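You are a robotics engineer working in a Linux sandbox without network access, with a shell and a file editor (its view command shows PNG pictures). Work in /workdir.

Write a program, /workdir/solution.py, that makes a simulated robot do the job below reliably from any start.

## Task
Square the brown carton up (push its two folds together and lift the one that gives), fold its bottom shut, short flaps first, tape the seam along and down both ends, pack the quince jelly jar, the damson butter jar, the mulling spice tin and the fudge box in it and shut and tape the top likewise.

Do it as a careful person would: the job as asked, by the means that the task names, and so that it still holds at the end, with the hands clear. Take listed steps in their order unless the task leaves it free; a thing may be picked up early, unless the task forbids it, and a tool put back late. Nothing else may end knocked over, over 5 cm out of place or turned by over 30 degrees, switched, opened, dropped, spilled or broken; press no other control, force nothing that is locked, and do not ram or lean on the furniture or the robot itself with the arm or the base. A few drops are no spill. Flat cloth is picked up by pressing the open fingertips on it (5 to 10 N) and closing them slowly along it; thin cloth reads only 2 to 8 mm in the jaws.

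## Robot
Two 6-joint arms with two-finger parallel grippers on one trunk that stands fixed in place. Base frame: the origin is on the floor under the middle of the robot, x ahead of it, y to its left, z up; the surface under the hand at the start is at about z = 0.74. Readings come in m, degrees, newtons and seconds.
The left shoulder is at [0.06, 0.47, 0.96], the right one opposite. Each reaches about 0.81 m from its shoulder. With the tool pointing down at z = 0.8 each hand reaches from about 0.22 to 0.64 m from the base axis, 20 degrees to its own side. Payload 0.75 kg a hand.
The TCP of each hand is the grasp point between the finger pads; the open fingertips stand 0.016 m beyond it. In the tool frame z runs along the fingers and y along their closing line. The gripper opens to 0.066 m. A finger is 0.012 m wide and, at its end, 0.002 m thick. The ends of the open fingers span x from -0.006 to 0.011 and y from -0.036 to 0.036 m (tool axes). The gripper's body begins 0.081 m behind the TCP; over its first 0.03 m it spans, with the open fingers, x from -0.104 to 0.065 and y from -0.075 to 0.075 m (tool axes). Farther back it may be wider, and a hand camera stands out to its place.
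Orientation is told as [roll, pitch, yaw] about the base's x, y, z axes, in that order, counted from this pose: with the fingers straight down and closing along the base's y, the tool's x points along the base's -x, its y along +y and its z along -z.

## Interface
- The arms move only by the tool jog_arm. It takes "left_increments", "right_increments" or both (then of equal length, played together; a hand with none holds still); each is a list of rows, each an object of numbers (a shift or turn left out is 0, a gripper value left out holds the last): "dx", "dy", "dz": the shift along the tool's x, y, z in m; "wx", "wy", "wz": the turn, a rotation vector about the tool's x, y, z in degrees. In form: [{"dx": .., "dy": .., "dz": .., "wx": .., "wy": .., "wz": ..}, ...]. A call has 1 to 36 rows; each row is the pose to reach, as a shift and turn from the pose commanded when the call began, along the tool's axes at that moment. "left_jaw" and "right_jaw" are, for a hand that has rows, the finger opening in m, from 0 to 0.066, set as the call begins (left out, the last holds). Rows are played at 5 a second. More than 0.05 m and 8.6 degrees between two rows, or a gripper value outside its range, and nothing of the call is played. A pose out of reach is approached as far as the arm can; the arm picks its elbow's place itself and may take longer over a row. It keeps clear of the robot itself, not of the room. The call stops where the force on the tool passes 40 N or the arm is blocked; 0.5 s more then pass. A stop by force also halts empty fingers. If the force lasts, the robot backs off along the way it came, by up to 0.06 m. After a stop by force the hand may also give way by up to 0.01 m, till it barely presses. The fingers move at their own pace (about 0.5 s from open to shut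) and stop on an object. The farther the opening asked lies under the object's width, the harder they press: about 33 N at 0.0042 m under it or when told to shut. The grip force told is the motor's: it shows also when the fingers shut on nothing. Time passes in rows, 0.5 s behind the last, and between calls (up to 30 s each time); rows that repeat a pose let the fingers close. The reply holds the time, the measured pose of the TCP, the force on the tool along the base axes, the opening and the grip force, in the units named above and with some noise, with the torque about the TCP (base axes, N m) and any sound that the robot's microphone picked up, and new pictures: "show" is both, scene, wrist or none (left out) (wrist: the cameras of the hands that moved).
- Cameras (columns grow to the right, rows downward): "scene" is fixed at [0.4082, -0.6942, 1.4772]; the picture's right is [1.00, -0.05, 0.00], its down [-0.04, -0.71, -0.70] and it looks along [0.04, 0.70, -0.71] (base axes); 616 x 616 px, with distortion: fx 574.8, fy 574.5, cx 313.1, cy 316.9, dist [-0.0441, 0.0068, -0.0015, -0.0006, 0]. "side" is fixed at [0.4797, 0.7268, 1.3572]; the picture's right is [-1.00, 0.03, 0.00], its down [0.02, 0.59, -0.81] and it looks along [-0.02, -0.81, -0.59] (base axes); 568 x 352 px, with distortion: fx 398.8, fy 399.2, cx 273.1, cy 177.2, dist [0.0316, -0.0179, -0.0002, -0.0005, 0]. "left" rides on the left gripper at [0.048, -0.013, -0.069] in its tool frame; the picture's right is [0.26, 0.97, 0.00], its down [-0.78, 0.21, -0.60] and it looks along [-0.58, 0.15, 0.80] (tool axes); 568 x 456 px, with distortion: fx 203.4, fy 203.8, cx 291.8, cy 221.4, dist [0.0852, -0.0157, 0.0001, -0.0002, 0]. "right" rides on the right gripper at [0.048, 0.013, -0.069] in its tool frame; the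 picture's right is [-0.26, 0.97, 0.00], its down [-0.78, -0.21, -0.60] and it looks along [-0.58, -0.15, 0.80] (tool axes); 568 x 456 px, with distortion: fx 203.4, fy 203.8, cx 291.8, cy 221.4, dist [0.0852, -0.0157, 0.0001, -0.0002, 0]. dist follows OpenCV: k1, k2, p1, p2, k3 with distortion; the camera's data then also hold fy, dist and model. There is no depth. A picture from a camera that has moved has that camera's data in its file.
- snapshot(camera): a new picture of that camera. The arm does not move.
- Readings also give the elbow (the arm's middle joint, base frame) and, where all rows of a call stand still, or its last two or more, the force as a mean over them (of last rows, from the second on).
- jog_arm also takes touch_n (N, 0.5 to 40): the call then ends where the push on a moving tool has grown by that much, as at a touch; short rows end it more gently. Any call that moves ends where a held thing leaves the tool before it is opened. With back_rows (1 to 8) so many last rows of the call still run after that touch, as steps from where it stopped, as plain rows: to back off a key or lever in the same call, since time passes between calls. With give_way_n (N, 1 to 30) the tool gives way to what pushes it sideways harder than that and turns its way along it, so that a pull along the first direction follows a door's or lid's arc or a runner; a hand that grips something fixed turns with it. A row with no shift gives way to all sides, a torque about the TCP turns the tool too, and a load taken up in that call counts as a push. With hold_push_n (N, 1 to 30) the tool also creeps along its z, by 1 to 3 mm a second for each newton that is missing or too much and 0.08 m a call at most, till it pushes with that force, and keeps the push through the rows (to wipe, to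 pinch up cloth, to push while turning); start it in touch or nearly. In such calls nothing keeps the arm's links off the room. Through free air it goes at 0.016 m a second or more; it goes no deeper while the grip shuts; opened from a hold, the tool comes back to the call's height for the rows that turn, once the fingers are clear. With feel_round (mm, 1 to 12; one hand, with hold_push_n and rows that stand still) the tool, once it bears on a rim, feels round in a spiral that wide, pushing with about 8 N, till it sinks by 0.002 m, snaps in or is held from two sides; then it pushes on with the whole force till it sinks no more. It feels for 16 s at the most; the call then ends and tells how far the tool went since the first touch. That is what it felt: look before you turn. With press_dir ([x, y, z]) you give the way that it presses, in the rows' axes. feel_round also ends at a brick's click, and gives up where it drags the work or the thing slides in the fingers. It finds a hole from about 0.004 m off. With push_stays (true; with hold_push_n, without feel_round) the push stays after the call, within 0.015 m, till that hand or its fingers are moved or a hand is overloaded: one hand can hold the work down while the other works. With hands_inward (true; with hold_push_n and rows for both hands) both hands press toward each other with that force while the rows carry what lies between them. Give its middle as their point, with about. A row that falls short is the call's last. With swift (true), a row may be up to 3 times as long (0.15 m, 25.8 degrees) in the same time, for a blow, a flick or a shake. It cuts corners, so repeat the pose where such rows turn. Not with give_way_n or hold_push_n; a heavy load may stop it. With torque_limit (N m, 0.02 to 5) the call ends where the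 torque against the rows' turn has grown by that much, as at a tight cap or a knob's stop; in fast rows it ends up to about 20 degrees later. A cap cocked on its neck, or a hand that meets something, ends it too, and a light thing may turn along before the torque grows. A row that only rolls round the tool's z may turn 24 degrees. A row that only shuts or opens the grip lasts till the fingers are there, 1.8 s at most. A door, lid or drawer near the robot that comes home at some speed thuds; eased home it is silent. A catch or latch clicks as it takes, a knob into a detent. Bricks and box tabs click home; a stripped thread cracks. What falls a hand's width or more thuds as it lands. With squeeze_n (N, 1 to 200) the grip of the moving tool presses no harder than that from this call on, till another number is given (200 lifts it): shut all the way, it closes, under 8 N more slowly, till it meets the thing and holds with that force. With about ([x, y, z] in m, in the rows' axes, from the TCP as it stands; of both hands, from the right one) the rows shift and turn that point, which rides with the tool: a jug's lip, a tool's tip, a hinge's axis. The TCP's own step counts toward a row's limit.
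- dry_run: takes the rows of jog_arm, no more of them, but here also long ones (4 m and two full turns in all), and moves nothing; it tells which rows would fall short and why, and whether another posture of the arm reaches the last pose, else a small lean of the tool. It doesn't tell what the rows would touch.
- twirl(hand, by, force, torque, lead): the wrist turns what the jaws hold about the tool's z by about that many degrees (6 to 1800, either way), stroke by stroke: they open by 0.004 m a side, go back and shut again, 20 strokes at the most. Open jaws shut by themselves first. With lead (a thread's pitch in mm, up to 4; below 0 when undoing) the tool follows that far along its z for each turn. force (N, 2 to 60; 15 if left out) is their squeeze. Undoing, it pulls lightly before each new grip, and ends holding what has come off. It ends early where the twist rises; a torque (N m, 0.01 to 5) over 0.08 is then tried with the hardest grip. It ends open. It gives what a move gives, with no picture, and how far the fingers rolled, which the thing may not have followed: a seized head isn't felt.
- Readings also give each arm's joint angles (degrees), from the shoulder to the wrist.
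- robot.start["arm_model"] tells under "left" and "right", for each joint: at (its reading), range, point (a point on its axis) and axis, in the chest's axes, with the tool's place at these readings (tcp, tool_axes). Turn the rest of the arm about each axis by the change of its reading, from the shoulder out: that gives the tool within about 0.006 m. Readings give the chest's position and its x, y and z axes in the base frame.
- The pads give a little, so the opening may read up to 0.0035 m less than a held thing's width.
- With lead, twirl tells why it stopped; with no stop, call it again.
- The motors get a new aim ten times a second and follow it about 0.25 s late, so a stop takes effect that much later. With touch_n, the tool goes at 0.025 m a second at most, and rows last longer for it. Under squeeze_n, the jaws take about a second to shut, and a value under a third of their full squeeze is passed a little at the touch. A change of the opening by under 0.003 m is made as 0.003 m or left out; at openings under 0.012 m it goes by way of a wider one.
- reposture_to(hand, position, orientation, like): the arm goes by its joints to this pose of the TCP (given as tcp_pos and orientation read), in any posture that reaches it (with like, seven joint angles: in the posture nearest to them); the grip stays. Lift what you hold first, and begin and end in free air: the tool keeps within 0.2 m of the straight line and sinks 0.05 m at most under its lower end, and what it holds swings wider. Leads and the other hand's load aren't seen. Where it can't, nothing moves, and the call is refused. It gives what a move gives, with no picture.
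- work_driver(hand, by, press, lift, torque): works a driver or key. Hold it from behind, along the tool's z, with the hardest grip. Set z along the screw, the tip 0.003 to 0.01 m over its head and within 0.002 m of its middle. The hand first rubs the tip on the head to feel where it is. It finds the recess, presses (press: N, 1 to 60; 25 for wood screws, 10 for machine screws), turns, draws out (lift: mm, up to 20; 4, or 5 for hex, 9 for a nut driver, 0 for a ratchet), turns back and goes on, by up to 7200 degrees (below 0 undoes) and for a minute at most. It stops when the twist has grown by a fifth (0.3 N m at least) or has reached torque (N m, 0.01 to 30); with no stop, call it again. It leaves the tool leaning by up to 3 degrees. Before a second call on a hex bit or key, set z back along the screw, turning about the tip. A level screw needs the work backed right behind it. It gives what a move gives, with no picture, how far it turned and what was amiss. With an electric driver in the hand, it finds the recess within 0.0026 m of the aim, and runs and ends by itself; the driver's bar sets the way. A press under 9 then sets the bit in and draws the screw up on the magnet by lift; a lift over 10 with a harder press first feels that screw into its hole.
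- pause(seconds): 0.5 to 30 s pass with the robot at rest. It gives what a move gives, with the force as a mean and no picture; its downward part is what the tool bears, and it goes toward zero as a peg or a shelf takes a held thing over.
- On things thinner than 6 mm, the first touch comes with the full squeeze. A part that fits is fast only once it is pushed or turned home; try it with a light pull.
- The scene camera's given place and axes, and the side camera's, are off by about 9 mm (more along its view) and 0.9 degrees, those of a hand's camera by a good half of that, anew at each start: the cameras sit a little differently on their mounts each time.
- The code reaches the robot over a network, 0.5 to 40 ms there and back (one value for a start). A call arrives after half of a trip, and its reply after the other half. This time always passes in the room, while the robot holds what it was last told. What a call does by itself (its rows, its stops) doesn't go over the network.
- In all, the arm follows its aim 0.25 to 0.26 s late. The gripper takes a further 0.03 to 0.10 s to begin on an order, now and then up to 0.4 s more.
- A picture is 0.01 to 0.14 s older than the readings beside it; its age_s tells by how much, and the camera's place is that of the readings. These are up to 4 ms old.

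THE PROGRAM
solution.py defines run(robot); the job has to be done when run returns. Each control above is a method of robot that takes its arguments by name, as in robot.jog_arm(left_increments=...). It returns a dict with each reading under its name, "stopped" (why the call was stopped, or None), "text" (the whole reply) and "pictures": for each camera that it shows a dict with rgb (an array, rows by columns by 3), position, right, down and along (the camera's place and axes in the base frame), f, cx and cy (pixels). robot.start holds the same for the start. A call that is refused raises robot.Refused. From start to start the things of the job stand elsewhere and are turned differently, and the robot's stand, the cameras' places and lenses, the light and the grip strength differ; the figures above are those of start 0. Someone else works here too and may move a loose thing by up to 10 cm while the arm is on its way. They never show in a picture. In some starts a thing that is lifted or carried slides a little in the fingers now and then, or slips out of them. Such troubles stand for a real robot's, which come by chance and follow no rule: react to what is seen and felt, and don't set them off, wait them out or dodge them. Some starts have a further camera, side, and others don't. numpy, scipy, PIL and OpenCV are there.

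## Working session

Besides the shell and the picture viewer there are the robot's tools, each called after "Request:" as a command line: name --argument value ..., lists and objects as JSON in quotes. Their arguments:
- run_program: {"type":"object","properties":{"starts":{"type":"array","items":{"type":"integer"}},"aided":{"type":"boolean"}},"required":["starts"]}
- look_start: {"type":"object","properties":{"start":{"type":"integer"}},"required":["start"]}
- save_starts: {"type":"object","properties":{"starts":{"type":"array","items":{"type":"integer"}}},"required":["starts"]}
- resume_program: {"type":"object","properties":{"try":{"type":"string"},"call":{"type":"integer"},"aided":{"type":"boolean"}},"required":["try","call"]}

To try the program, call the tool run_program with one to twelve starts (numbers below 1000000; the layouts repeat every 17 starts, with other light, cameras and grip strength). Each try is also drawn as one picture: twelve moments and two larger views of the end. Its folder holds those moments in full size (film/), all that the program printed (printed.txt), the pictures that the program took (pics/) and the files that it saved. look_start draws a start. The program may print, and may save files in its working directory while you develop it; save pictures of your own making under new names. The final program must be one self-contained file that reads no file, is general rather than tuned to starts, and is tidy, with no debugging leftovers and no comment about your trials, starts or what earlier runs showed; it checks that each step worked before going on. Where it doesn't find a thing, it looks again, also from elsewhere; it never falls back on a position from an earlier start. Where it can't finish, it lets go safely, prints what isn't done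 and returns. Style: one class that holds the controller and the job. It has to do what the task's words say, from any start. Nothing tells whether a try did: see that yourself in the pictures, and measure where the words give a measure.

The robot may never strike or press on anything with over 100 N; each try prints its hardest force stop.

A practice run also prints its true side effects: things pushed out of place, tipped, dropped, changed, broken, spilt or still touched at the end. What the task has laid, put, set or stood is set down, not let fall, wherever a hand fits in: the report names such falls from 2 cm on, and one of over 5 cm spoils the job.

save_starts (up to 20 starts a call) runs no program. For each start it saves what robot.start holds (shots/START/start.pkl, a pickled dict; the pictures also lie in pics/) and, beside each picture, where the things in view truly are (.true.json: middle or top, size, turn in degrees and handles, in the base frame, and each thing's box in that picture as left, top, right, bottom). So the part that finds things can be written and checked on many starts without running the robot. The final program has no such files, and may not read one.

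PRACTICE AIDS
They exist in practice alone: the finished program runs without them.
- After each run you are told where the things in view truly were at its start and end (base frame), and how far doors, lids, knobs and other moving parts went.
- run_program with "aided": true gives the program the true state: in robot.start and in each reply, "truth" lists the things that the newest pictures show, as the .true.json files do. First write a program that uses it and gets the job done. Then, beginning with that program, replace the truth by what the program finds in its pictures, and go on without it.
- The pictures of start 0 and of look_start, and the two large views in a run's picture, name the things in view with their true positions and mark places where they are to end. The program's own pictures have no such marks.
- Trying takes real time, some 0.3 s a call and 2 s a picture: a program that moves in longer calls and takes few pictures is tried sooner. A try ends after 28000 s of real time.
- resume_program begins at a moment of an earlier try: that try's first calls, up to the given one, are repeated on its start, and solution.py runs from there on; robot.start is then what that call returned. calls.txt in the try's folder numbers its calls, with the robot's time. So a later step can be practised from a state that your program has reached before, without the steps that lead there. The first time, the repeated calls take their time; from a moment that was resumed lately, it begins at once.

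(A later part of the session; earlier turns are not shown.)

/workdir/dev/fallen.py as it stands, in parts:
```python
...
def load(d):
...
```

View /tmp/m.png

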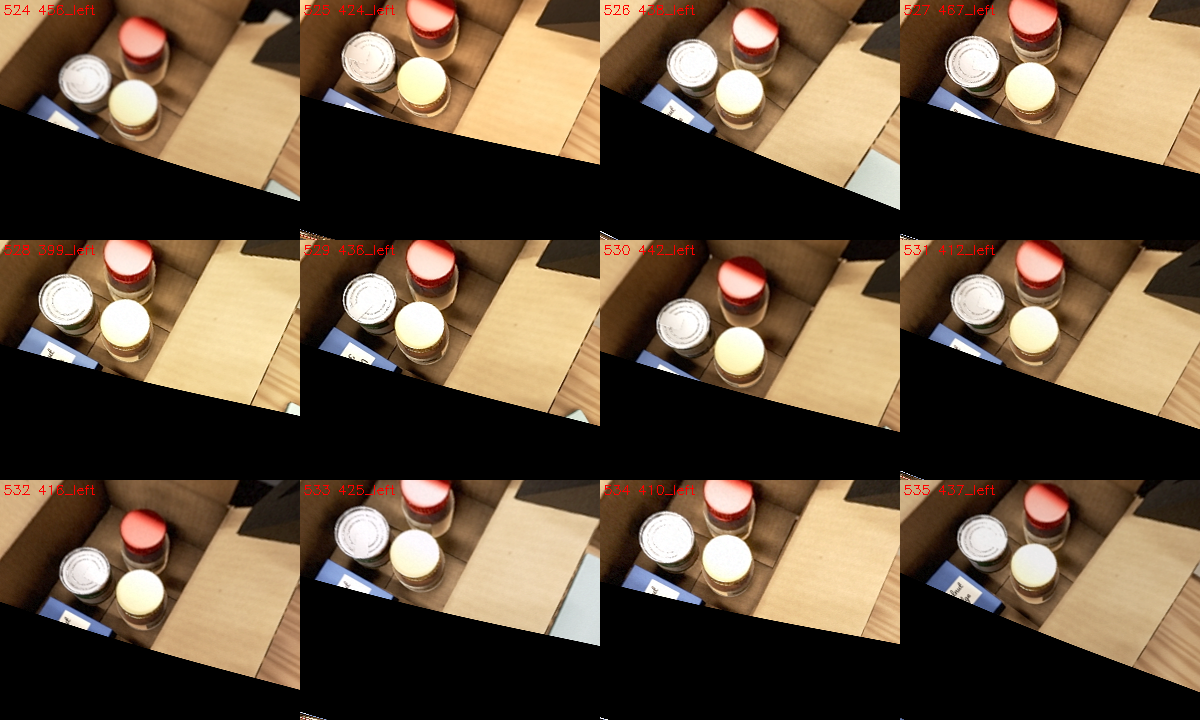

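Request:
run_program --starts '[536,537,538,539,540,541,542,543,544,545,546,547]'

```text
start 536: the program ran to its end; ended at 656 s after 561 calls; force stops 0; side effects: none; picture: runs/093_start536/film.png
truly, at the start (base frame, m): brown carton middle [0.37, -0.19, 0.742], turned -90.0 degrees; quince jelly jar middle [0.327, 0.146, 0.784], turned 99.0 degrees; brown carton inside top [0.325, -0.19, 0.818], turned -90.0 degrees; damson butter jar middle [0.322, 0.236, 0.784], turned 99.0 degrees; mulling spice tin middle [0.427, 0.152, 0.773], turned 85.0 degrees; fudge box middle [0.422, 0.242, 0.766], turned 96.0 degrees; brown carton left bottom flap middle [0.285, -0.155, 0.748], turned to 0.0 degrees (shut 90.0, open 0.0); brown carton left wall middle [0.37, -0.155, 0.748], turned to 2.0 degrees (shut 90.0, open 0.0); brown carton front bottom flap middle [0.281, -0.19, 0.742], turned to 0.0 degrees (shut 90.0, open 0.0); brown carton left top flap middle [0.455, -0.155, 0.748], turned to 0.0 degrees (shut 90.0, open 0.0); preserves board middle [0.375, 0.194, 0.744], turned 93.0 degrees; brown carton front top flap middle [0.459, -0.19, 0.742], turned to 0.0 degrees (shut 90.0, open 0.0); brown carton back bottom flap middle [0.281, -0.34, 0.751], turned to 0.0 degrees (shut 90.0, open 0.0); brown carton back wall middle [0.37, -0.34, 0.751], turned to 178.0 degrees (shut 90.0, open 0.0); brown carton back top flap middle [0.459, -0.34, 0.751], turned to 0.0 degrees (shut 90.0, open 0.0); brown carton right bottom flap middle [0.285, -0.375, 0.744], turned to -0.0 degrees (shut 90.0, open 0.0)
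truly, at the end (base frame, m): brown carton middle [0.346, -0.207, 0.792], turned 146.0 degrees; preserves board middle [0.375, 0.194, 0.744], turned 93.0 degrees; brown carton right top flap middle [0.327, -0.101, 0.839], turned to 90.0 degrees (shut 90.0, open 0.0); brown carton left top flap middle [0.449, -0.183, 0.839], turned to 90.0 degrees (shut 90.0, open 0.0); brown carton right wall middle [0.295, -0.08, 0.792], turned to 89.4 degrees (shut 90.0, open 0.0); brown carton left wall middle [0.481, -0.204, 0.792], turned to 89.4 degrees (shut 90.0, open 0.0); brown carton back top flap middle [0.409, -0.11, 0.843], turned to 90.3 degrees (shut 90.0, open 0.0); brown carton front top flap middle [0.367, -0.175, 0.843], turned to 90.3 degrees (shut 90.0, open 0.0); brown carton back wall middle [0.43, -0.078, 0.792], turned to 90.6 degrees (shut 90.0, open 0.0); red tape gun middle [0.43, -0.622, 0.769], turned 16.0 degrees; carton leaflet middle [0.71, -0.264, 0.873], turned -80.0 degrees
truly, parts that move: brown carton left bottom flap turns from 90 (shut) to 0 (open) degrees: 0 at the start, 0 to 105.4 on the way, 89.7 at the end; brown carton left wall turns from 90 (shut) to 0 (open) degrees: 2 at the start, 2 to 135 on the way, 89.4 at the end; brown carton front bottom flap turns from 90 (shut) to 0 (open) degrees: 0 at the start, -4.6 to 90.3 on the way, 90 at the end; brown carton left top flap turns from 90 (shut) to 0 (open) degrees: 0 at the start, -2.1 to 102.2 on the way, 90 at the end; brown carton front top flap turns from 90 (shut) to 0 (open) degrees: 0 at the start, -110.7 to 90.3 on the way, 90.3 at the end; brown carton back bottom flap turns from 90 (shut) to 0 (open) degrees: 0 at the start, -0.3 to 90.3 on the way, 90 at the end; brown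 carton back wall turns from 90 (shut) to 0 (open) degrees: 178 at the start, 45 to 178 on the way, 90.6 at the end; brown carton back top flap turns from 90 (shut) to 0 (open) degrees: 0 at the start, -109.1 to 90.3 on the way, 90.3 at the end
Trying again, as the fudge box is no longer under the hand
The carton is packed, shut and taped.

start 537: the program ran to its end; ended at 682 s after 570 calls; force stops 0; side effects: none; picture: runs/093_start537/film.png
truly, at the start (base frame, m): brown carton middle [0.37, -0.24, 0.742], turned -90.0 degrees; quince jelly jar middle [0.421, 0.183, 0.784], turned -115.0 degrees; brown carton inside top [0.325, -0.24, 0.818], turned -90.0 degrees; damson butter jar middle [0.375, 0.106, 0.784], turned -115.0 degrees; mulling spice tin middle [0.335, 0.234, 0.773], turned -129.0 degrees; fudge box middle [0.289, 0.157, 0.766], turned -118.0 degrees; preserves board middle [0.355, 0.17, 0.744], turned -121.0 degrees; brown carton left wall middle [0.37, -0.205, 0.748], turned to 2.0 degrees (shut 90.0, open 0.0); brown carton left bottom flap middle [0.285, -0.205, 0.748], turned to 0.0 degrees (shut 90.0, open 0.0); brown carton front bottom flap middle [0.281, -0.24, 0.742], turned to 0.0 degrees (shut 90.0, open 0.0); brown carton left top flap middle [0.455, -0.205, 0.748], turned to 0.0 degrees (shut 90.0, open 0.0); brown carton back wall middle [0.37, -0.39, 0.751], turned to 178.0 degrees (shut 90.0, open 0.0); brown carton front top flap middle [0.459, -0.24, 0.742], turned to 0.0 degrees (shut 90.0, open 0.0); brown carton back bottom flap middle [0.281, -0.39, 0.751], turned to 0.0 degrees (shut 90.0, open 0.0); brown carton back top flap middle [0.459, -0.39, 0.751], turned to 0.0 degrees (shut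 90.0, open 0.0); brown carton right wall middle [0.37, -0.425, 0.744], turned to 2.0 degrees (shut 90.0, open 0.0)
truly, at the end (base frame, m): brown carton middle [0.345, -0.224, 0.792], turned 147.0 degrees; preserves board middle [0.355, 0.17, 0.744], turned -121.0 degrees; brown carton right top flap middle [0.325, -0.118, 0.839], turned to 90.0 degrees (shut 90.0, open 0.0); brown carton left top flap middle [0.448, -0.2, 0.839], turned to 90.0 degrees (shut 90.0, open 0.0); brown carton right wall middle [0.293, -0.098, 0.792], turned to 89.1 degrees (shut 90.0, open 0.0); brown carton left wall middle [0.48, -0.221, 0.792], turned to 89.1 degrees (shut 90.0, open 0.0); brown carton back top flap middle [0.407, -0.126, 0.843], turned to 90.3 degrees (shut 90.0, open 0.0); brown carton front top flap middle [0.366, -0.192, 0.843], turned to 90.2 degrees (shut 90.0, open 0.0); brown carton back wall middle [0.428, -0.094, 0.792], turned to 90.9 degrees (shut 90.0, open 0.0); carton leaflet middle [0.713, -0.296, 0.873], turned -81.0 degrees; red tape gun middle [0.442, -0.668, 0.769], turned -16.0 degrees
truly, parts that move: brown carton left wall turns from 90 (shut) to 0 (open) degrees: 2 at the start, 2 to 135 on the way, 89.1 at the end; brown carton left bottom flap turns from 90 (shut) to 0 (open) degrees: 0 at the start, 0 to 104.9 on the way, 89.7 at the end; brown carton front bottom flap turns from 90 (shut) to 0 (open) degrees: 0 at the start, -6.6 to 90.3 on the way, 90 at the end; brown carton left top flap turns from 90 (shut) to 0 (open) degrees: 0 at the start, -2.2 to 101.2 on the way, 90 at the end; brown carton back wall turns from 90 (shut) to 0 (open) degrees: 178 at the start, 45 to 178 on the way, 90.9 at the end; brown carton front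 top flap turns from 90 (shut) to 0 (open) degrees: 0 at the start, -110.2 to 90.3 on the way, 90.2 at the end; brown carton back bottom flap turns from 90 (shut) to 0 (open) degrees: 0 at the start, -1.4 to 90.3 on the way, 90 at the end; brown carton back top flap turns from 90 (shut) to 0 (open) degrees: 0 at the start, -108.7 to 90.3 on the way, 90.3 at the end
The carton is packed, shut and taped.

start 538: the program ran to its end; ended at 622 s after 552 calls; force stops 0; side effects: none; picture: runs/093_start538/film.png
truly, at the start (base frame, m): brown carton middle [0.42, -0.04, 0.742], turned -90.0 degrees; quince jelly jar middle [0.421, 0.304, 0.784], turned 176.0 degrees; brown carton inside top [0.375, -0.04, 0.818], turned -90.0 degrees; damson butter jar middle [0.333, 0.32, 0.784], turned 176.0 degrees; mulling spice tin middle [0.439, 0.402, 0.773], turned 162.0 degrees; fudge box middle [0.351, 0.418, 0.766], turned 173.0 degrees; brown carton left bottom flap middle [0.335, -0.005, 0.748], turned to 0.0 degrees (shut 90.0, open 0.0); brown carton front bottom flap middle [0.331, -0.04, 0.742], turned to 0.0 degrees (shut 90.0, open 0.0); preserves board middle [0.386, 0.361, 0.744], turned 170.0 degrees; brown carton left wall middle [0.42, -0.005, 0.748], turned to 2.0 degrees (shut 90.0, open 0.0); brown carton back bottom flap middle [0.331, -0.19, 0.751], turned to 0.0 degrees (shut 90.0, open 0.0); brown carton back wall middle [0.42, -0.19, 0.751], turned to 178.0 degrees (shut 90.0, open 0.0); brown carton left top flap middle [0.505, -0.005, 0.748], turned to 0.0 degrees (shut 90.0, open 0.0); brown carton front top flap middle [0.509, -0.04, 0.742], turned to 0.0 degrees (shut 90.0, open 0.0); brown carton right bottom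 flap middle [0.335, -0.225, 0.744], turned to -0.0 degrees (shut 90.0, open 0.0); brown carton right wall middle [0.42, -0.225, 0.744], turned to 2.0 degrees (shut 90.0, open 0.0)
truly, at the end (base frame, m): brown carton middle [0.348, -0.224, 0.793], turned 149.0 degrees; red tape gun middle [0.466, -0.384, 0.769], turned -7.0 degrees; brown carton left top flap middle [0.451, -0.197, 0.839], turned to 90.0 degrees (shut 90.0, open 0.0); brown carton right top flap middle [0.325, -0.12, 0.839], turned to 90.0 degrees (shut 90.0, open 0.0); brown carton left wall middle [0.483, -0.216, 0.793], turned to 89.5 degrees (shut 90.0, open 0.0); brown carton right wall middle [0.292, -0.1, 0.793], turned to 89.5 degrees (shut 90.0, open 0.0); brown carton front top flap middle [0.368, -0.192, 0.843], turned to 89.7 degrees (shut 90.0, open 0.0); brown carton back top flap middle [0.407, -0.125, 0.843], turned to 90.3 degrees (shut 90.0, open 0.0); brown carton back wall middle [0.427, -0.092, 0.792], turned to 90.5 degrees (shut 90.0, open 0.0); brown carton front bottom flap middle [0.368, -0.192, 0.742], turned to 89.9 degrees (shut 90.0, open 0.0); preserves board middle [0.386, 0.361, 0.744], turned 170.0 degrees
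truly, parts that move: brown carton left bottom flap turns from 90 (shut) to 0 (open) degrees: 0 at the start, 0 to 102.5 on the way, 89.7 at the end; brown carton front bottom flap turns from 90 (shut) to 0 (open) degrees: 0 at the start, -4.8 to 90.3 on the way, 89.9 at the end; brown carton left wall turns from 90 (shut) to 0 (open) degrees: 2 at the start, 2 to 135 on the way, 89.5 at the end; brown carton back bottom flap turns from 90 (shut) to 0 (open) degrees: 0 at the start, -1.5 to 90.3 on the way, 89.9 at the end; brown carton back wall turns from 90 (shut) to 0 (open) degrees: 178 at the start, 45 to 178 on the way, 90.5 at the end; brown carton left top flap turns from 90 (shut) to 0 (open) degrees: 0 at the start, -2.2 to 102.5 on the way, 90 at the end; brown carton front top flap turns from 90 (shut) to 0 (open) degrees: 0 at the start, -113.4 to 90.3 on the way, 89.7 at the end; brown carton right bottom flap turns from 90 (shut) to 0 (open) degrees: -0 at the start, -0 to 107.4 on the way, 89.7 at the end
Trying again, as the spice tin is no longer under the hand
Trying again, as the spice tin slipped out of the fingers
The carton is packed, shut and taped.

start 539: the program ran to its end; ended at 651 s after 546 calls; force stops 0; side effects: none; picture: runs/093_start539/film.png
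truly, at the start (base frame, m): brown carton middle [0.37, -0.19, 0.742], turned -90.0 degrees; quince jelly jar middle [0.354, 0.142, 0.784], turned 107.0 degrees; brown carton inside top [0.325, -0.19, 0.818], turned -90.0 degrees; damson butter jar middle [0.336, 0.231, 0.784], turned 107.0 degrees; mulling spice tin middle [0.452, 0.161, 0.773], turned 93.0 degrees; fudge box middle [0.434, 0.25, 0.766], turned 104.0 degrees; brown carton left bottom flap middle [0.285, -0.155, 0.748], turned to 0.0 degrees (shut 90.0, open 0.0); brown carton left wall middle [0.37, -0.155, 0.748], turned to 2.0 degrees (shut 90.0, open 0.0); brown carton front bottom flap middle [0.281, -0.19, 0.742], turned to 0.0 degrees (shut 90.0, open 0.0); brown carton left top flap middle [0.455, -0.155, 0.748], turned to 0.0 degrees (shut 90.0, open 0.0); brown carton front top flap middle [0.459, -0.19, 0.742], turned to 0.0 degrees (shut 90.0, open 0.0); brown carton back wall middle [0.37, -0.34, 0.751], turned to 178.0 degrees (shut 90.0, open 0.0); brown carton back bottom flap middle [0.281, -0.34, 0.751], turned to 0.0 degrees (shut 90.0, open 0.0); brown carton back top flap middle [0.459, -0.34, 0.751], turned to 0.0 degrees (shut 90.0, open 0.0); brown carton right bottom flap middle [0.285, -0.375, 0.744], turned to -0.0 degrees (shut 90.0, open 0.0); brown carton right wall middle [0.37, -0.375, 0.744], turned to 2.0 degrees (shut 90.0, open 0.0)
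truly, at the end (base frame, m): brown carton middle [0.351, -0.223, 0.792], turned 149.0 degrees; brown carton left top flap middle [0.452, -0.195, 0.839], turned to 90.0 degrees (shut 90.0, open 0.0); brown carton right top flap middle [0.327, -0.118, 0.839], turned to 90.0 degrees (shut 90.0, open 0.0); preserves board middle [0.394, 0.196, 0.744], turned 101.0 degrees; brown carton left wall middle [0.485, -0.214, 0.792], turned to 88.8 degrees (shut 90.0, open 0.0); brown carton right wall middle [0.294, -0.099, 0.792], turned to 88.8 degrees (shut 90.0, open 0.0); brown carton front top flap middle [0.371, -0.19, 0.843], turned to 90.3 degrees (shut 90.0, open 0.0); brown carton back top flap middle [0.408, -0.123, 0.843], turned to 90.3 degrees (shut 90.0, open 0.0); red tape gun middle [0.415, -0.607, 0.769], turned -11.0 degrees; brown carton back wall middle [0.428, -0.09, 0.792], turned to 91.2 degrees (shut 90.0, open 0.0); carton leaflet middle [0.695, -0.234, 0.873], turned -98.0 degrees
truly, parts that move: brown carton left bottom flap turns from 90 (shut) to 0 (open) degrees: 0 at the start, 0 to 105.4 on the way, 89.7 at the end; brown carton left wall turns from 90 (shut) to 0 (open) degrees: 2 at the start, 2 to 135 on the way, 88.8 at the end; brown carton front bottom flap turns from 90 (shut) to 0 (open) degrees: 0 at the start, -4.6 to 90.3 on the way, 90 at the end; brown carton left top flap turns from 90 (shut) to 0 (open) degrees: 0 at the start, -2 to 100.5 on the way, 90 at the end; brown carton front top flap turns from 90 (shut) to 0 (open) degrees: 0 at the start, -111.7 to 90.3 on the way, 90.3 at the end; brown carton back wall turns from 90 (shut) to 0 (open) degrees: 178 at the start, 45 to 178 on the way, 91.2 at the end; brown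 carton back bottom flap turns from 90 (shut) to 0 (open) degrees: 0 at the start, -1.5 to 90.3 on the way, 89.9 at the end; brown carton back top flap turns from 90 (shut) to 0 (open) degrees: 0 at the start, -109.6 to 90.3 on the way, 90.3 at the end
The carton is packed, shut and taped.

start 540: the program ran to its end; ended at 660 s after 567 calls; force stops 0; side effects: none; picture: runs/093_start540/film.png
truly, at the start (base frame, m): brown carton middle [0.37, -0.24, 0.742], turned -90.0 degrees; quince jelly jar middle [0.508, 0.187, 0.784], turned -89.0 degrees; brown carton inside top [0.325, -0.24, 0.818], turned -90.0 degrees; damson butter jar middle [0.5, 0.097, 0.784], turned -89.0 degrees; mulling spice tin middle [0.409, 0.196, 0.773], turned -103.0 degrees; fudge box middle [0.401, 0.106, 0.766], turned -92.0 degrees; brown carton left wall middle [0.37, -0.205, 0.748], turned to 2.0 degrees (shut 90.0, open 0.0); brown carton left bottom flap middle [0.285, -0.205, 0.748], turned to 0.0 degrees (shut 90.0, open 0.0); brown carton left top flap middle [0.455, -0.205, 0.748], turned to 0.0 degrees (shut 90.0, open 0.0); brown carton front bottom flap middle [0.281, -0.24, 0.742], turned to 0.0 degrees (shut 90.0, open 0.0); brown carton front top flap middle [0.459, -0.24, 0.742], turned to 0.0 degrees (shut 90.0, open 0.0); preserves board middle [0.454, 0.146, 0.744], turned -95.0 degrees; brown carton back wall middle [0.37, -0.39, 0.751], turned to 178.0 degrees (shut 90.0, open 0.0); brown carton back bottom flap middle [0.281, -0.39, 0.751], turned to 0.0 degrees (shut 90.0, open 0.0); carton leaflet middle [0.636, -0.181, 0.873], turned -89.0 degrees; brown carton back top flap middle [0.459, -0.39, 0.751], turned to 0.0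 degrees (shut 90.0, open 0.0)
truly, at the end (base frame, m): brown carton middle [0.348, -0.218, 0.792], turned 146.0 degrees; brown carton left top flap middle [0.451, -0.195, 0.839], turned to 90.0 degrees (shut 90.0, open 0.0); brown carton right top flap middle [0.329, -0.113, 0.839], turned to 90.0 degrees (shut 90.0, open 0.0); brown carton left wall middle [0.483, -0.216, 0.792], turned to 89.5 degrees (shut 90.0, open 0.0); brown carton right wall middle [0.297, -0.092, 0.792], turned to 89.5 degrees (shut 90.0, open 0.0); preserves board middle [0.454, 0.146, 0.744], turned -95.0 degrees; brown carton front top flap middle [0.369, -0.187, 0.843], turned to 90.2 degrees (shut 90.0, open 0.0); brown carton back top flap middle [0.411, -0.122, 0.843], turned to 90.3 degrees (shut 90.0, open 0.0); brown carton back wall middle [0.432, -0.09, 0.792], turned to 90.5 degrees (shut 90.0, open 0.0); carton leaflet middle [0.638, -0.181, 0.873], turned -89.0 degrees; red tape gun middle [0.446, -0.669, 0.769], turned -9.0 degrees
truly, parts that move: brown carton left wall turns from 90 (shut) to 0 (open) degrees: 2 at the start, 2 to 135 on the way, 89.5 at the end; brown carton left bottom flap turns from 90 (shut) to 0 (open) degrees: 0 at the start, 0 to 97.3 on the way, 89.7 at the end; brown carton left top flap turns from 90 (shut) to 0 (open) degrees: 0 at the start, -2.5 to 104.4 on the way, 90 at the end; brown carton front bottom flap turns from 90 (shut) to 0 (open) degrees: 0 at the start, -5.4 to 90.3 on the way, 90 at the end; brown carton front top flap turns from 90 (shut) to 0 (open) degrees: 0 at the start, -111.1 to 90.3 on the way, 90.2 at the end; brown carton back wall turns from 90 (shut) to 0 (open) degrees: 178 at the start, 45 to 178 on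 the way, 90.5 at the end; brown carton back bottom flap turns from 90 (shut) to 0 (open) degrees: 0 at the start, -0.7 to 90.3 on the way, 90 at the end; brown carton back top flap turns from 90 (shut) to 0 (open) degrees: 0 at the start, -107.4 to 90.3 on the way, 90.3 at the end
Trying again, as the fudge box is no longer under the hand
The carton is packed, shut and taped.

start 541: the program ran to its end; ended at 645 s after 528 calls; force stops 0; side effects: none; picture: runs/093_start541/film.png
truly, at the start (base frame, m): brown carton middle [0.47, -0.14, 0.742], turned -90.0 degrees; quince jelly jar middle [0.399, 0.205, 0.784], turned 94.0 degrees; brown carton inside top [0.425, -0.14, 0.818], turned -90.0 degrees; damson butter jar middle [0.402, 0.295, 0.784], turned 94.0 degrees; mulling spice tin middle [0.499, 0.202, 0.773], turned 80.0 degrees; fudge box middle [0.502, 0.292, 0.766], turned 91.0 degrees; brown carton left bottom flap middle [0.385, -0.105, 0.748], turned to 0.0 degrees (shut 90.0, open 0.0); brown carton front bottom flap middle [0.381, -0.14, 0.742], turned to 0.0 degrees (shut 90.0, open 0.0); brown carton left wall middle [0.47, -0.105, 0.748], turned to 2.0 degrees (shut 90.0, open 0.0); brown carton back bottom flap middle [0.381, -0.29, 0.751], turned to 0.0 degrees (shut 90.0, open 0.0); preserves board middle [0.45, 0.249, 0.744], turned 88.0 degrees; brown carton right bottom flap middle [0.385, -0.325, 0.744], turned to -0.0 degrees (shut 90.0, open 0.0); brown carton left top flap middle [0.555, -0.105, 0.748], turned to 0.0 degrees (shut 90.0, open 0.0); brown carton back wall middle [0.47, -0.29, 0.751], turned to 178.0 degrees (shut 90.0, open 0.0); brown carton front top flap middle [0.559, -0.14,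 0.742], turned to 0.0 degrees (shut 90.0, open 0.0); brown carton right wall middle [0.47, -0.325, 0.744], turned to 2.0 degrees (shut 90.0, open 0.0)
truly, at the end (base frame, m): brown carton middle [0.352, -0.188, 0.792], turned 143.0 degrees; brown carton left top flap middle [0.457, -0.171, 0.839], turned to 90.0 degrees (shut 90.0, open 0.0); brown carton right top flap middle [0.339, -0.083, 0.839], turned to 90.0 degrees (shut 90.0, open 0.0); brown carton left wall middle [0.487, -0.194, 0.792], turned to 90.1 degrees (shut 90.0, open 0.0); brown carton right wall middle [0.309, -0.059, 0.792], turned to 90.1 degrees (shut 90.0, open 0.0); preserves board middle [0.451, 0.249, 0.744], turned 88.0 degrees; brown carton front top flap middle [0.374, -0.157, 0.843], turned to 90.3 degrees (shut 90.0, open 0.0); brown carton back top flap middle [0.421, -0.096, 0.843], turned to 90.3 degrees (shut 90.0, open 0.0); red tape gun middle [0.543, -0.566, 0.769], turned 9.0 degrees; brown carton back wall middle [0.444, -0.066, 0.792], turned to 89.9 degrees (shut 90.0, open 0.0)
truly, parts that move: brown carton left bottom flap turns from 90 (shut) to 0 (open) degrees: 0 at the start, 0 to 105.6 on the way, 89.7 at the end; brown carton front bottom flap turns from 90 (shut) to 0 (open) degrees: 0 at the start, -6.1 to 90.3 on the way, 90 at the end; brown carton left wall turns from 90 (shut) to 0 (open) degrees: 2 at the start, 2 to 135 on the way, 90.1 at the end; brown carton back bottom flap turns from 90 (shut) to 0 (open) degrees: 0 at the start, -1.8 to 90.3 on the way, 90 at the end; brown carton right bottom flap turns from 90 (shut) to 0 (open) degrees: -0 at the start, -0 to 109.2 on the way, 89.7 at the end; brown carton left top flap turns from 90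 (shut) to 0 (open) degrees: 0 at the start, -1.4 to 101 on the way, 90 at the end; brown carton back wall turns from 90 (shut) to 0 (open) degrees: 178 at the start, 45 to 178 on the way, 89.9 at the end; brown carton front top flap turns from 90 (shut) to 0 (open) degrees: 0 at the start, -110.2 to 90.3 on the way, 90.3 at the end
The carton is packed, shut and taped.

start 542: the program ran to its end; ended at 586 s after 511 calls; force stops 0; side effects: none; picture: runs/093_start542/film.png
truly, at the start (base frame, m): brown carton middle [0.37, -0.09, 0.742], turned -90.0 degrees; quince jelly jar middle [0.442, 0.271, 0.784], turned 91.0 degrees; brown carton inside top [0.325, -0.09, 0.818], turned -90.0 degrees; damson butter jar middle [0.45, 0.36, 0.784], turned 91.0 degrees; mulling spice tin middle [0.542, 0.262, 0.773], turned 77.0 degrees; fudge box middle [0.55, 0.351, 0.766], turned 88.0 degrees; brown carton left wall middle [0.37, -0.055, 0.748], turned to 2.0 degrees (shut 90.0, open 0.0); brown carton left bottom flap middle [0.285, -0.055, 0.748], turned to 0.0 degrees (shut 90.0, open 0.0); brown carton front bottom flap middle [0.281, -0.09, 0.742], turned to 0.0 degrees (shut 90.0, open 0.0); brown carton left top flap middle [0.455, -0.055, 0.748], turned to 0.0 degrees (shut 90.0, open 0.0); brown carton front top flap middle [0.459, -0.09, 0.742], turned to 0.0 degrees (shut 90.0, open 0.0); brown carton back wall middle [0.37, -0.24, 0.751], turned to 178.0 degrees (shut 90.0, open 0.0); preserves board middle [0.496, 0.311, 0.744], turned 85.0 degrees; brown carton back bottom flap middle [0.281, -0.24, 0.751], turned to 0.0 degrees (shut 90.0, open 0.0); brown carton back top flap middle [0.459, -0.24, 0.751], turned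 to 0.0 degrees (shut 90.0, open 0.0); brown carton right wall middle [0.37, -0.275, 0.744], turned to 2.0 degrees (shut 90.0, open 0.0)
truly, at the end (base frame, m): brown carton middle [0.345, -0.214, 0.792], turned 146.0 degrees; red tape gun middle [0.459, -0.504, 0.769], turned -17.0 degrees; brown carton right top flap middle [0.326, -0.106, 0.839], turned to 90.0 degrees (shut 90.0, open 0.0); brown carton left top flap middle [0.446, -0.192, 0.839], turned to 90.0 degrees (shut 90.0, open 0.0); brown carton right wall middle [0.294, -0.086, 0.792], turned to 88.1 degrees (shut 90.0, open 0.0); brown carton left wall middle [0.478, -0.212, 0.792], turned to 88.1 degrees (shut 90.0, open 0.0); brown carton back top flap middle [0.406, -0.116, 0.843], turned to 90.3 degrees (shut 90.0, open 0.0); brown carton front top flap middle [0.366, -0.182, 0.843], turned to 90.3 degrees (shut 90.0, open 0.0); brown carton back wall middle [0.428, -0.084, 0.792], turned to 91.9 degrees (shut 90.0, open 0.0); preserves board middle [0.496, 0.311, 0.744], turned 85.0 degrees; carton leaflet middle [0.7, -0.033, 0.873], turned -72.0 degrees
truly, parts that move: brown carton left wall turns from 90 (shut) to 0 (open) degrees: 2 at the start, 2 to 135 on the way, 88.1 at the end; brown carton left bottom flap turns from 90 (shut) to 0 (open) degrees: 0 at the start, 0 to 105.5 on the way, 89.7 at the end; brown carton front bottom flap turns from 90 (shut) to 0 (open) degrees: 0 at the start, -5.5 to 90.3 on the way, 90 at the end; brown carton left top flap turns from 90 (shut) to 0 (open) degrees: 0 at the start, -1.8 to 101.5 on the way, 90 at the end; brown carton front top flap turns from 90 (shut) to 0 (open) degrees: 0 at the start, -111 to 90.3 on the way, 90.3 at the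 end; brown carton back wall turns from 90 (shut) to 0 (open) degrees: 178 at the start, 45 to 178 on the way, 91.9 at the end; brown carton back bottom flap turns from 90 (shut) to 0 (open) degrees: 0 at the start, -1.5 to 90.3 on the way, 90 at the end; brown carton back top flap turns from 90 (shut) to 0 (open) degrees: 0 at the start, -107.7 to 90.3 on the way, 90.3 at the end
The carton is packed, shut and taped.

start 543: the program ran to its end; ended at 506 s after 453 calls; force stops 0; side effects: fudge box was dropped, not set down; picture: runs/093_start543/film.png
truly, at the start (base frame, m): brown carton middle [0.37, -0.19, 0.742], turned -90.0 degrees; quince jelly jar middle [0.45, 0.175, 0.784], turned -84.0 degrees; brown carton inside top [0.325, -0.19, 0.818], turned -90.0 degrees; damson butter jar middle [0.45, 0.085, 0.784], turned -84.0 degrees; mulling spice tin middle [0.35, 0.175, 0.773], turned -98.0 degrees; fudge box middle [0.35, 0.085, 0.766], turned -87.0 degrees; brown carton left wall middle [0.37, -0.155, 0.748], turned to 2.0 degrees (shut 90.0, open 0.0); preserves board middle [0.4, 0.13, 0.744], turned -90.0 degrees; brown carton left bottom flap middle [0.285, -0.155, 0.748], turned to 0.0 degrees (shut 90.0, open 0.0); brown carton front bottom flap middle [0.281, -0.19, 0.742], turned to 0.0 degrees (shut 90.0, open 0.0); brown carton back wall middle [0.37, -0.34, 0.751], turned to 178.0 degrees (shut 90.0, open 0.0); brown carton left top flap middle [0.455, -0.155, 0.748], turned to 0.0 degrees (shut 90.0, open 0.0); brown carton front top flap middle [0.459, -0.19, 0.742], turned to 0.0 degrees (shut 90.0, open 0.0); brown carton back bottom flap middle [0.281, -0.34, 0.751], turned to 0.0 degrees (shut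 90.0, open 0.0); brown carton back top flap middle [0.459, -0.34, 0.751], turned to 0.0 degrees (shut 90.0, open 0.0); brown carton right wall middle [0.37, -0.375, 0.744], turned to 2.0 degrees (shut 90.0, open 0.0)
truly, at the end (base frame, m): brown carton middle [0.349, -0.244, 0.794], turned -179.0 degrees; quince jelly jar middle [0.45, 0.175, 0.784], turned -84.0 degrees; brown carton inside top [0.349, -0.168, 0.749], turned -179.0 degrees; damson butter jar middle [0.45, 0.085, 0.784], turned -84.0 degrees; mulling spice tin middle [0.35, 0.175, 0.773], turned -98.0 degrees; fudge box middle [0.273, 0.061, 0.766], turned 58.0 degrees; brown carton back top flap middle [0.344, -0.059, 0.866], turned to -52.4 degrees (shut 90.0, open 0.0); brown carton front top flap middle [0.35, -0.274, 0.867], turned to -55.4 degrees (shut 90.0, open 0.0); brown carton back wall middle [0.344, -0.09, 0.792], turned to 91.4 degrees (shut 90.0, open 0.0); preserves board middle [0.4, 0.13, 0.744], turned -90.0 degrees; brown carton right top flap middle [0.235, -0.167, 0.878], turned to -0.0 degrees (shut 90.0, open 0.0); brown carton left top flap middle [0.459, -0.165, 0.878], turned to 0.0 degrees (shut 90.0, open 0.0); brown carton right wall middle [0.235, -0.168, 0.793], turned to 88.6 degrees (shut 90.0, open 0.0); brown carton back bottom flap middle [0.345, -0.129, 0.742], turned to 90.2 degrees (shut 90.0, open 0.0); brown carton right bottom flap middle [0.273, -0.168, 0.747], turned to 89.9 degrees (shut 90.0, open 0.0); brown carton front bottom flap middle [0.349, -0.207, 0.743], turned to 89.2 degrees (shut 90.0, open 0.0)
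truly, parts that move: brown carton left wall turns from 90 (shut) to 0 (open) degrees: 2 at the start, 2 to 135 on the way, 88.6 at the end; brown carton left bottom flap turns from 90 (shut) to 0 (open) degrees: 0 at the start, 0 to 105.6 on the way, 89.9 at the end; brown carton front bottom flap turns from 90 (shut) to 0 (open) degrees: 0 at the start, -5.5 to 90.3 on the way, 89.2 at the end; brown carton back wall turns from 90 (shut) to 0 (open) degrees: 178 at the start, 45 to 178 on the way, 91.4 at the end; brown carton left top flap turns from 90 (shut) to 0 (open) degrees: 0 at the start, 0 to 0 on the way, 0 at the end; brown carton front top flap turns from 90 (shut) to 0 (open) degrees: 0 at the start, -111.4 to 5.9 on the way, -55.4 at the end; brown carton back bottom flap turns from 90 (shut) to 0 (open) degrees: 0 at the start, -1.2 to 90.3 on the way, 90.2 at the end; brown carton back top flap turns from 90 (shut) to 0 (open) degrees: 0 at the start, -105.4 to 2.5 on the way, -52.4 at the end
Trying again, as the fudge box slipped out of the fingers
Trying again, as the fudge box is not to be seen
Trying again, as the fudge box is not to be seen
Trying again, as the fudge box is not in the jaws
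Could not pack the fudge box, as the fudge box is not in the jaws.
Not done: pack the fudge box, pack the spice tin, pack the quince jar, pack the damson jar, slide the carton, fold the top shut, fetch the tape gun, tape the seam, put the gun back, check the tape

start 544: the program ran to its end; ended at 666 s after 558 calls; force stops 0; side effects: none; picture: runs/093_start544/film.png
truly, at the start (base frame, m): quince jelly jar middle [0.616, 0.315, 0.784], turned -86.0 degrees; brown carton inside top [0.425, -0.14, 0.818], turned -90.0 degrees; damson butter jar middle [0.614, 0.225, 0.784], turned -86.0 degrees; mulling spice tin middle [0.516, 0.318, 0.773], turned -100.0 degrees; fudge box middle [0.514, 0.228, 0.766], turned -89.0 degrees; brown carton left bottom flap middle [0.385, -0.105, 0.748], turned to 0.0 degrees (shut 90.0, open 0.0); brown carton front bottom flap middle [0.381, -0.14, 0.742], turned to 0.0 degrees (shut 90.0, open 0.0); brown carton left wall middle [0.47, -0.105, 0.748], turned to 2.0 degrees (shut 90.0, open 0.0); brown carton back bottom flap middle [0.381, -0.29, 0.751], turned to 0.0 degrees (shut 90.0, open 0.0); brown carton left top flap middle [0.555, -0.105, 0.748], turned to 0.0 degrees (shut 90.0, open 0.0); brown carton back wall middle [0.47, -0.29, 0.751], turned to 178.0 degrees (shut 90.0, open 0.0); brown carton front top flap middle [0.559, -0.14, 0.742], turned to 0.0 degrees (shut 90.0, open 0.0); brown carton right bottom flap middle [0.385, -0.325, 0.744], turned to -0.0 degrees (shut 90.0, open 0.0); brown carton right wall middle [0.47, -0.325, 0.744], turned to 2.0 degrees (shut 90.0, open 0.0); brown carton back top flap middle [0.559, -0.29, 0.751], turned to 0.0 degrees (shut 90.0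, open 0.0); brown carton right top flap middle [0.555, -0.325, 0.744], turned to -0.0 degrees (shut 90.0, open 0.0)
truly, at the end (base frame, m): brown carton middle [0.354, -0.19, 0.792], turned 148.0 degrees; brown carton right top flap middle [0.333, -0.085, 0.839], turned to 90.0 degrees (shut 90.0, open 0.0); brown carton left top flap middle [0.458, -0.164, 0.839], turned to 90.0 degrees (shut 90.0, open 0.0); brown carton right wall middle [0.301, -0.065, 0.792], turned to 89.9 degrees (shut 90.0, open 0.0); brown carton left wall middle [0.49, -0.184, 0.792], turned to 89.9 degrees (shut 90.0, open 0.0); brown carton front top flap middle [0.375, -0.157, 0.844], turned to 89.1 degrees (shut 90.0, open 0.0); brown carton back top flap middle [0.416, -0.092, 0.843], turned to 90.3 degrees (shut 90.0, open 0.0); brown carton back wall middle [0.436, -0.06, 0.792], turned to 90.1 degrees (shut 90.0, open 0.0); red tape gun middle [0.559, -0.567, 0.769], turned -4.0 degrees; preserves board middle [0.565, 0.272, 0.744], turned -92.0 degrees
truly, parts that move: brown carton left bottom flap turns from 90 (shut) to 0 (open) degrees: 0 at the start, 0 to 105.2 on the way, 89.7 at the end; brown carton front bottom flap turns from 90 (shut) to 0 (open) degrees: 0 at the start, -6.7 to 90.3 on the way, 89.4 at the end; brown carton left wall turns from 90 (shut) to 0 (open) degrees: 2 at the start, 2 to 135 on the way, 89.9 at the end; brown carton back bottom flap turns from 90 (shut) to 0 (open) degrees: 0 at the start, -1.5 to 90.3 on the way, 89.9 at the end; brown carton left top flap turns from 90 (shut) to 0 (open) degrees: 0 at the start, -1.5 to 100.7 on the way, 90 at the end; brown carton back wall turns from 90 (shut) to 0 (open) degrees: 178 at the start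, 45 to 178 on the way, 90.1 at the end; brown carton front top flap turns from 90 (shut) to 0 (open) degrees: 0 at the start, -112.1 to 90.3 on the way, 89.1 at the end; brown carton right bottom flap turns from 90 (shut) to 0 (open) degrees: -0 at the start, -0 to 107.6 on the way, 89.7 at the end
The carton is packed, shut and taped.

start 545: the program ran to its end; ended at 756 s after 627 calls; force stops 0; side effects: none; picture: runs/093_start545/film.png
truly, at the start (base frame, m): brown carton middle [0.42, -0.14, 0.742], turned -90.0 degrees; quince jelly jar middle [0.458, 0.311, 0.784], turned -84.0 degrees; brown carton inside top [0.375, -0.14, 0.818], turned -90.0 degrees; damson butter jar middle [0.459, 0.221, 0.784], turned -84.0 degrees; mulling spice tin middle [0.358, 0.31, 0.773], turned -98.0 degrees; fudge box middle [0.359, 0.22, 0.766], turned -87.0 degrees; brown carton left bottom flap middle [0.335, -0.105, 0.748], turned to 0.0 degrees (shut 90.0, open 0.0); brown carton left wall middle [0.42, -0.105, 0.748], turned to 2.0 degrees (shut 90.0, open 0.0); brown carton front bottom flap middle [0.331, -0.14, 0.742], turned to 0.0 degrees (shut 90.0, open 0.0); brown carton left top flap middle [0.505, -0.105, 0.748], turned to 0.0 degrees (shut 90.0, open 0.0); brown carton front top flap middle [0.509, -0.14, 0.742], turned to 0.0 degrees (shut 90.0, open 0.0); brown carton back bottom flap middle [0.331, -0.29, 0.751], turned to 0.0 degrees (shut 90.0, open 0.0); brown carton back wall middle [0.42, -0.29, 0.751], turned to 178.0 degrees (shut 90.0, open 0.0); preserves board middle [0.409, 0.265, 0.744], turned -90.0 degrees; brown carton right bottom flap middle [0.335, -0.325, 0.744], turned to -0.0 degrees (shut 90.0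, open 0.0); brown carton right wall middle [0.42, -0.325, 0.744], turned to 2.0 degrees (shut 90.0, open 0.0)
truly, at the end (base frame, m): brown carton middle [0.345, -0.215, 0.792], turned 145.0 degrees; brown carton right top flap middle [0.328, -0.108, 0.839], turned to 90.0 degrees (shut 90.0, open 0.0); red tape gun middle [0.49, -0.574, 0.769], turned 20.0 degrees; brown carton left top flap middle [0.447, -0.195, 0.839], turned to 90.0 degrees (shut 90.0, open 0.0); brown carton right wall middle [0.297, -0.086, 0.792], turned to 88.3 degrees (shut 90.0, open 0.0); brown carton left wall middle [0.479, -0.216, 0.792], turned to 88.3 degrees (shut 90.0, open 0.0); brown carton back top flap middle [0.408, -0.118, 0.843], turned to 90.3 degrees (shut 90.0, open 0.0); brown carton front top flap middle [0.367, -0.184, 0.843], turned to 89.9 degrees (shut 90.0, open 0.0); preserves board middle [0.409, 0.265, 0.744], turned -89.0 degrees; brown carton back wall middle [0.431, -0.087, 0.792], turned to 91.7 degrees (shut 90.0, open 0.0); carton leaflet middle [0.757, -0.254, 0.873], turned -90.0 degrees
truly, parts that move: brown carton left bottom flap turns from 90 (shut) to 0 (open) degrees: 0 at the start, 0 to 103.2 on the way, 89.7 at the end; brown carton left wall turns from 90 (shut) to 0 (open) degrees: 2 at the start, 2 to 135 on the way, 88.3 at the end; brown carton front bottom flap turns from 90 (shut) to 0 (open) degrees: 0 at the start, -5.3 to 90.3 on the way, 90 at the end; brown carton left top flap turns from 90 (shut) to 0 (open) degrees: 0 at the start, -1.9 to 102.4 on the way, 90 at the end; brown carton front top flap turns from 90 (shut) to 0 (open) degrees: 0 at the start, -109.3 to 90.3 on the way, 89.9 at the end; brown carton back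 bottom flap turns from 90 (shut) to 0 (open) degrees: 0 at the start, -1.5 to 90.3 on the way, 90 at the end; brown carton back wall turns from 90 (shut) to 0 (open) degrees: 178 at the start, 45 to 178 on the way, 91.7 at the end; brown carton right bottom flap turns from 90 (shut) to 0 (open) degrees: -0 at the start, -0 to 108.6 on the way, 89.7 at the end
Trying again, as the quince jar slipped out of the fingers
Trying again, as the fallen quince jar slipped out of the fingers
The carton is packed, shut and taped.

start 546: the program ran to its end; ended at 651 s after 539 calls; force stops 0; side effects: none; picture: runs/093_start546/film.png
truly, at the start (base frame, m): brown carton middle [0.47, -0.19, 0.742], turned -90.0 degrees; quince jelly jar middle [0.487, 0.152, 0.784], turned 154.0 degrees; brown carton inside top [0.425, -0.19, 0.818], turned -90.0 degrees; damson butter jar middle [0.41, 0.199, 0.784], turned 154.0 degrees; mulling spice tin middle [0.54, 0.237, 0.773], turned 140.0 degrees; fudge box middle [0.463, 0.284, 0.766], turned 151.0 degrees; brown carton left bottom flap middle [0.385, -0.155, 0.748], turned to 0.0 degrees (shut 90.0, open 0.0); brown carton front bottom flap middle [0.381, -0.19, 0.742], turned to 0.0 degrees (shut 90.0, open 0.0); brown carton left wall middle [0.47, -0.155, 0.748], turned to 2.0 degrees (shut 90.0, open 0.0); preserves board middle [0.475, 0.218, 0.744], turned 148.0 degrees; brown carton back bottom flap middle [0.381, -0.34, 0.751], turned to 0.0 degrees (shut 90.0, open 0.0); brown carton left top flap middle [0.555, -0.155, 0.748], turned to 0.0 degrees (shut 90.0, open 0.0); brown carton front top flap middle [0.559, -0.19, 0.742], turned to 0.0 degrees (shut 90.0, open 0.0); brown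 carton back wall middle [0.47, -0.34, 0.751], turned to 178.0 degrees (shut 90.0, open 0.0); brown carton right bottom flap middle [0.385, -0.375, 0.744], turned to -0.0 degrees (shut 90.0, open 0.0); brown carton right wall middle [0.47, -0.375, 0.744], turned to 2.0 degrees (shut 90.0, open 0.0)
truly, at the end (base frame, m): brown carton middle [0.356, -0.185, 0.792], turned 146.0 degrees; brown carton right top flap middle [0.338, -0.079, 0.839], turned to 90.0 degrees (shut 90.0, open 0.0); brown carton left top flap middle [0.459, -0.162, 0.839], turned to 90.0 degrees (shut 90.0, open 0.0); brown carton right wall middle [0.306, -0.058, 0.792], turned to 89.5 degrees (shut 90.0, open 0.0); brown carton left wall middle [0.491, -0.183, 0.792], turned to 89.5 degrees (shut 90.0, open 0.0); brown carton back top flap middle [0.42, -0.088, 0.843], turned to 90.3 degrees (shut 90.0, open 0.0); brown carton front top flap middle [0.377, -0.153, 0.843], turned to 90.1 degrees (shut 90.0, open 0.0); preserves board middle [0.475, 0.218, 0.744], turned 148.0 degrees; brown carton back wall middle [0.441, -0.057, 0.792], turned to 90.5 degrees (shut 90.0, open 0.0); red tape gun middle [0.532, -0.61, 0.769], turned -9.0 degrees; carton leaflet middle [0.793, -0.142, 0.873], turned -73.0 degrees
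truly, parts that move: brown carton left bottom flap turns from 90 (shut) to 0 (open) degrees: 0 at the start, 0 to 104.1 on the way, 89.7 at the end; brown carton front bottom flap turns from 90 (shut) to 0 (open) degrees: 0 at the start, -5.7 to 90.3 on the way, 90 at the end; brown carton left wall turns from 90 (shut) to 0 (open) degrees: 2 at the start, 2 to 135 on the way, 89.5 at the end; brown carton back bottom flap turns from 90 (shut) to 0 (open) degrees: 0 at the start, -1.5 to 90.3 on the way, 90 at the end; brown carton left top flap turns from 90 (shut) to 0 (open) degrees: 0 at the start, -0.8 to 103.3 on the way, 90 at the end; brown carton front top flap turns from 90 (shut) to 0 (open) degrees: 0 at the start, -109.5 to 90.3 on the way, 90.1 at the end; brown carton back wall turns from 90 (shut) to 0 (open) degrees: 178 at the start, 45 to 178 on the way, 90.5 at the end; brown carton right bottom flap turns from 90 (shut) to 0 (open) degrees: -0 at the start, -0 to 109.8 on the way, 89.7 at the end
The carton is packed, shut and taped.

start 547: the program ran to its end; ended at 643 s after 549 calls; force stops 0; side effects: none; picture: runs/093_start547/film.png
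truly, at the start (base frame, m): brown carton middle [0.37, -0.19, 0.742], turned -90.0 degrees; quince jelly jar middle [0.373, 0.185, 0.784], turned 82.0 degrees; brown carton inside top [0.325, -0.19, 0.818], turned -90.0 degrees; damson butter jar middle [0.395, 0.272, 0.784], turned 82.0 degrees; mulling spice tin middle [0.47, 0.161, 0.773], turned 68.0 degrees; fudge box middle [0.492, 0.248, 0.766], turned 79.0 degrees; preserves board middle [0.432, 0.216, 0.744], turned 76.0 degrees; brown carton left wall middle [0.37, -0.155, 0.748], turned to 2.0 degrees (shut 90.0, open 0.0); brown carton left bottom flap middle [0.285, -0.155, 0.748], turned to 0.0 degrees (shut 90.0, open 0.0); brown carton left top flap middle [0.455, -0.155, 0.748], turned to 0.0 degrees (shut 90.0, open 0.0); brown carton front bottom flap middle [0.281, -0.19, 0.742], turned to 0.0 degrees (shut 90.0, open 0.0); brown carton front top flap middle [0.459, -0.19, 0.742], turned to 0.0 degrees (shut 90.0, open 0.0); brown carton back wall middle [0.37, -0.34, 0.751], turned to 178.0 degrees (shut 90.0, open 0.0); brown carton back bottom flap middle [0.281, -0.34, 0.751], turned to 0.0 degrees (shut 90.0, open 0.0); brown carton back top flap middle [0.459, -0.34, 0.751], turned to 0.0 degrees (shut 90.0, open 0.0); brown carton right wall middle [0.37, -0.375, 0.744], turned to 2.0 degrees (shut 90.0, open 0.0)
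truly, at the end (base frame, m): brown carton middle [0.349, -0.218, 0.792], turned 147.0 degrees; brown carton right top flap middle [0.329, -0.113, 0.839], turned to 90.0 degrees (shut 90.0, open 0.0); brown carton left top flap middle [0.452, -0.194, 0.839], turned to 90.0 degrees (shut 90.0, open 0.0); brown carton right wall middle [0.297, -0.092, 0.792], turned to 89.7 degrees (shut 90.0, open 0.0); brown carton left wall middle [0.484, -0.215, 0.792], turned to 89.7 degrees (shut 90.0, open 0.0); brown carton back top flap middle [0.411, -0.121, 0.843], turned to 90.3 degrees (shut 90.0, open 0.0); preserves board middle [0.432, 0.216, 0.744], turned 76.0 degrees; brown carton front top flap middle [0.37, -0.186, 0.843], turned to 90.3 degrees (shut 90.0, open 0.0); brown carton back wall middle [0.432, -0.089, 0.792], turned to 90.3 degrees (shut 90.0, open 0.0); red tape gun middle [0.429, -0.634, 0.769], turned -4.0 degrees; brown carton front bottom flap middle [0.37, -0.186, 0.742], turned to 90.0 degrees (shut 90.0, open 0.0); carton leaflet middle [0.688, -0.175, 0.873], turned -90.0 degrees
truly, parts that move: brown carton left wall turns from 90 (shut) to 0 (open) degrees: 2 at the start, 2 to 135 on the way, 89.7 at the end; brown carton left bottom flap turns from 90 (shut) to 0 (open) degrees: 0 at the start, 0 to 104.4 on the way, 89.7 at the end; brown carton left top flap turns from 90 (shut) to 0 (open) degrees: 0 at the start, -2.5 to 102.5 on the way, 90 at the end; brown carton front bottom flap turns from 90 (shut) to 0 (open) degrees: 0 at the start, -5.9 to 90.3 on the way, 90 at the end; brown carton front top flap turns from 90 (shut) to 0 (open) degrees: 0 at the start, -109 to 90.3 on the way, 90.3 at the end; brown carton back wall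 turns from 90 (shut) to 0 (open) degrees: 178 at the start, 45 to 178 on the way, 90.3 at the end; brown carton back bottom flap turns from 90 (shut) to 0 (open) degrees: 0 at the start, -0.8 to 90.3 on the way, 90 at the end; brown carton back top flap turns from 90 (shut) to 0 (open) degrees: 0 at the start, -108.3 to 90.3 on the way, 90.3 at the end
Trying again, as the spice tin is not in the jaws
The carton is packed, shut and taped.
```

```bash
cd /workdir/runs/093_start543; python3 - <<'E'
import glob,json,numpy as np,cv2
from PIL import Image
L=sorted(glob.glob('pics/*_left.png'))[-22:]
for f in L:
    c=json.load(open(f[:-4]+'.json')); print(f[5:-4],np.round(c['position'],3),np.round(c['along'],2))
pick=[L[i] for i in (1,3,4,6,9,14)]
T=[]
for f in pick:
    o=np.array(Image.open(f).convert('RGB').resize((426,342))); cv2.putText(o,f[5:-4],(3,14),0,.5,(255,0,0),1); T.append(o)
Image.fromarray(np.vstack([np.hstack(T[:3]),np.hstack(T[3:])])).save('/tmp/m.png')
E
grep -n "fudge" ../../src/a_eyes.py | cut -c1-200; python3 -c "
import json
for t in json.load(open('/workdir/shots/0/pics/000_side.true.json'))['things']:
    if 'carton' not in t['name']: print(t['name'],t.get('size'))"
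```

```text
372_left [0.287 0.069 1.004] [ 0.73  0.17 -0.66]
380_left [0.196 0.078 1.091] [ 0.82  0.13 -0.55]
382_left [0.247 0.157 1.084] [ 0.81  0.14 -0.56]
390_left [0.247 0.159 1.084] [ 0.81  0.14 -0.57]
393_left [0.289 0.07  0.975] [ 0.73  0.18 -0.66]
397_left [0.268 0.068 1.012] [ 0.73  0.18 -0.66]
404_left [0.198 0.078 1.083] [ 0.82  0.14 -0.56]
406_left [0.246 0.157 1.082] [ 0.81  0.14 -0.56]
410_left [0.287 0.07  0.975] [ 0.73  0.17 -0.66]
414_left [0.268 0.07  1.011] [ 0.73  0.18 -0.66]
421_left [0.199 0.077 1.083] [ 0.81  0.14 -0.56]
423_left [0.249 0.157 1.082] [ 0.81  0.14 -0.56]
431_left [0.248 0.159 1.083] [ 0.81  0.14 -0.57]
434_left [0.258 0.125 0.973] [ 0.15 -0.72 -0.68]
439_left [0.259 0.121 0.902] [ 0.15 -0.72 -0.68]
441_left [0.26  0.119 0.877] [ 0.14 -0.72 -0.68]
453_left [0.178 0.068 1.082] [ 0.82  0.14 -0.56]
455_left [0.228 0.149 1.083] [ 0.81  0.14 -0.56]
459_left [0.255 0.125 0.972] [ 0.15 -0.72 -0.68]
463_left [0.236 0.125 1.01 ] [ 0.15 -0.71 -0.68]
469_left [0.258 0.126 0.904] [ 0.12 -0.72 -0.68]
471_left [0.26  0.122 0.878] [ 0.13 -0.72 -0.68]
247:SHAPES = {'fudge box': [(BOARD + 0.036, oblong(-0.0255, 0.0255, 0.0385), 'blue'),
259:YAWS = {'fudge box': np.arange(0, 180, 12.0), 'tape gun': np.arange(-66, 67, 6.0),
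quince jelly jar [0.054, 0.054, 0.072]
damson butter jar [0.054, 0.054, 0.072]
mulling spice tin [0.052, 0.052, 0.05]
fudge box [0.052, 0.078, 0.036]
```

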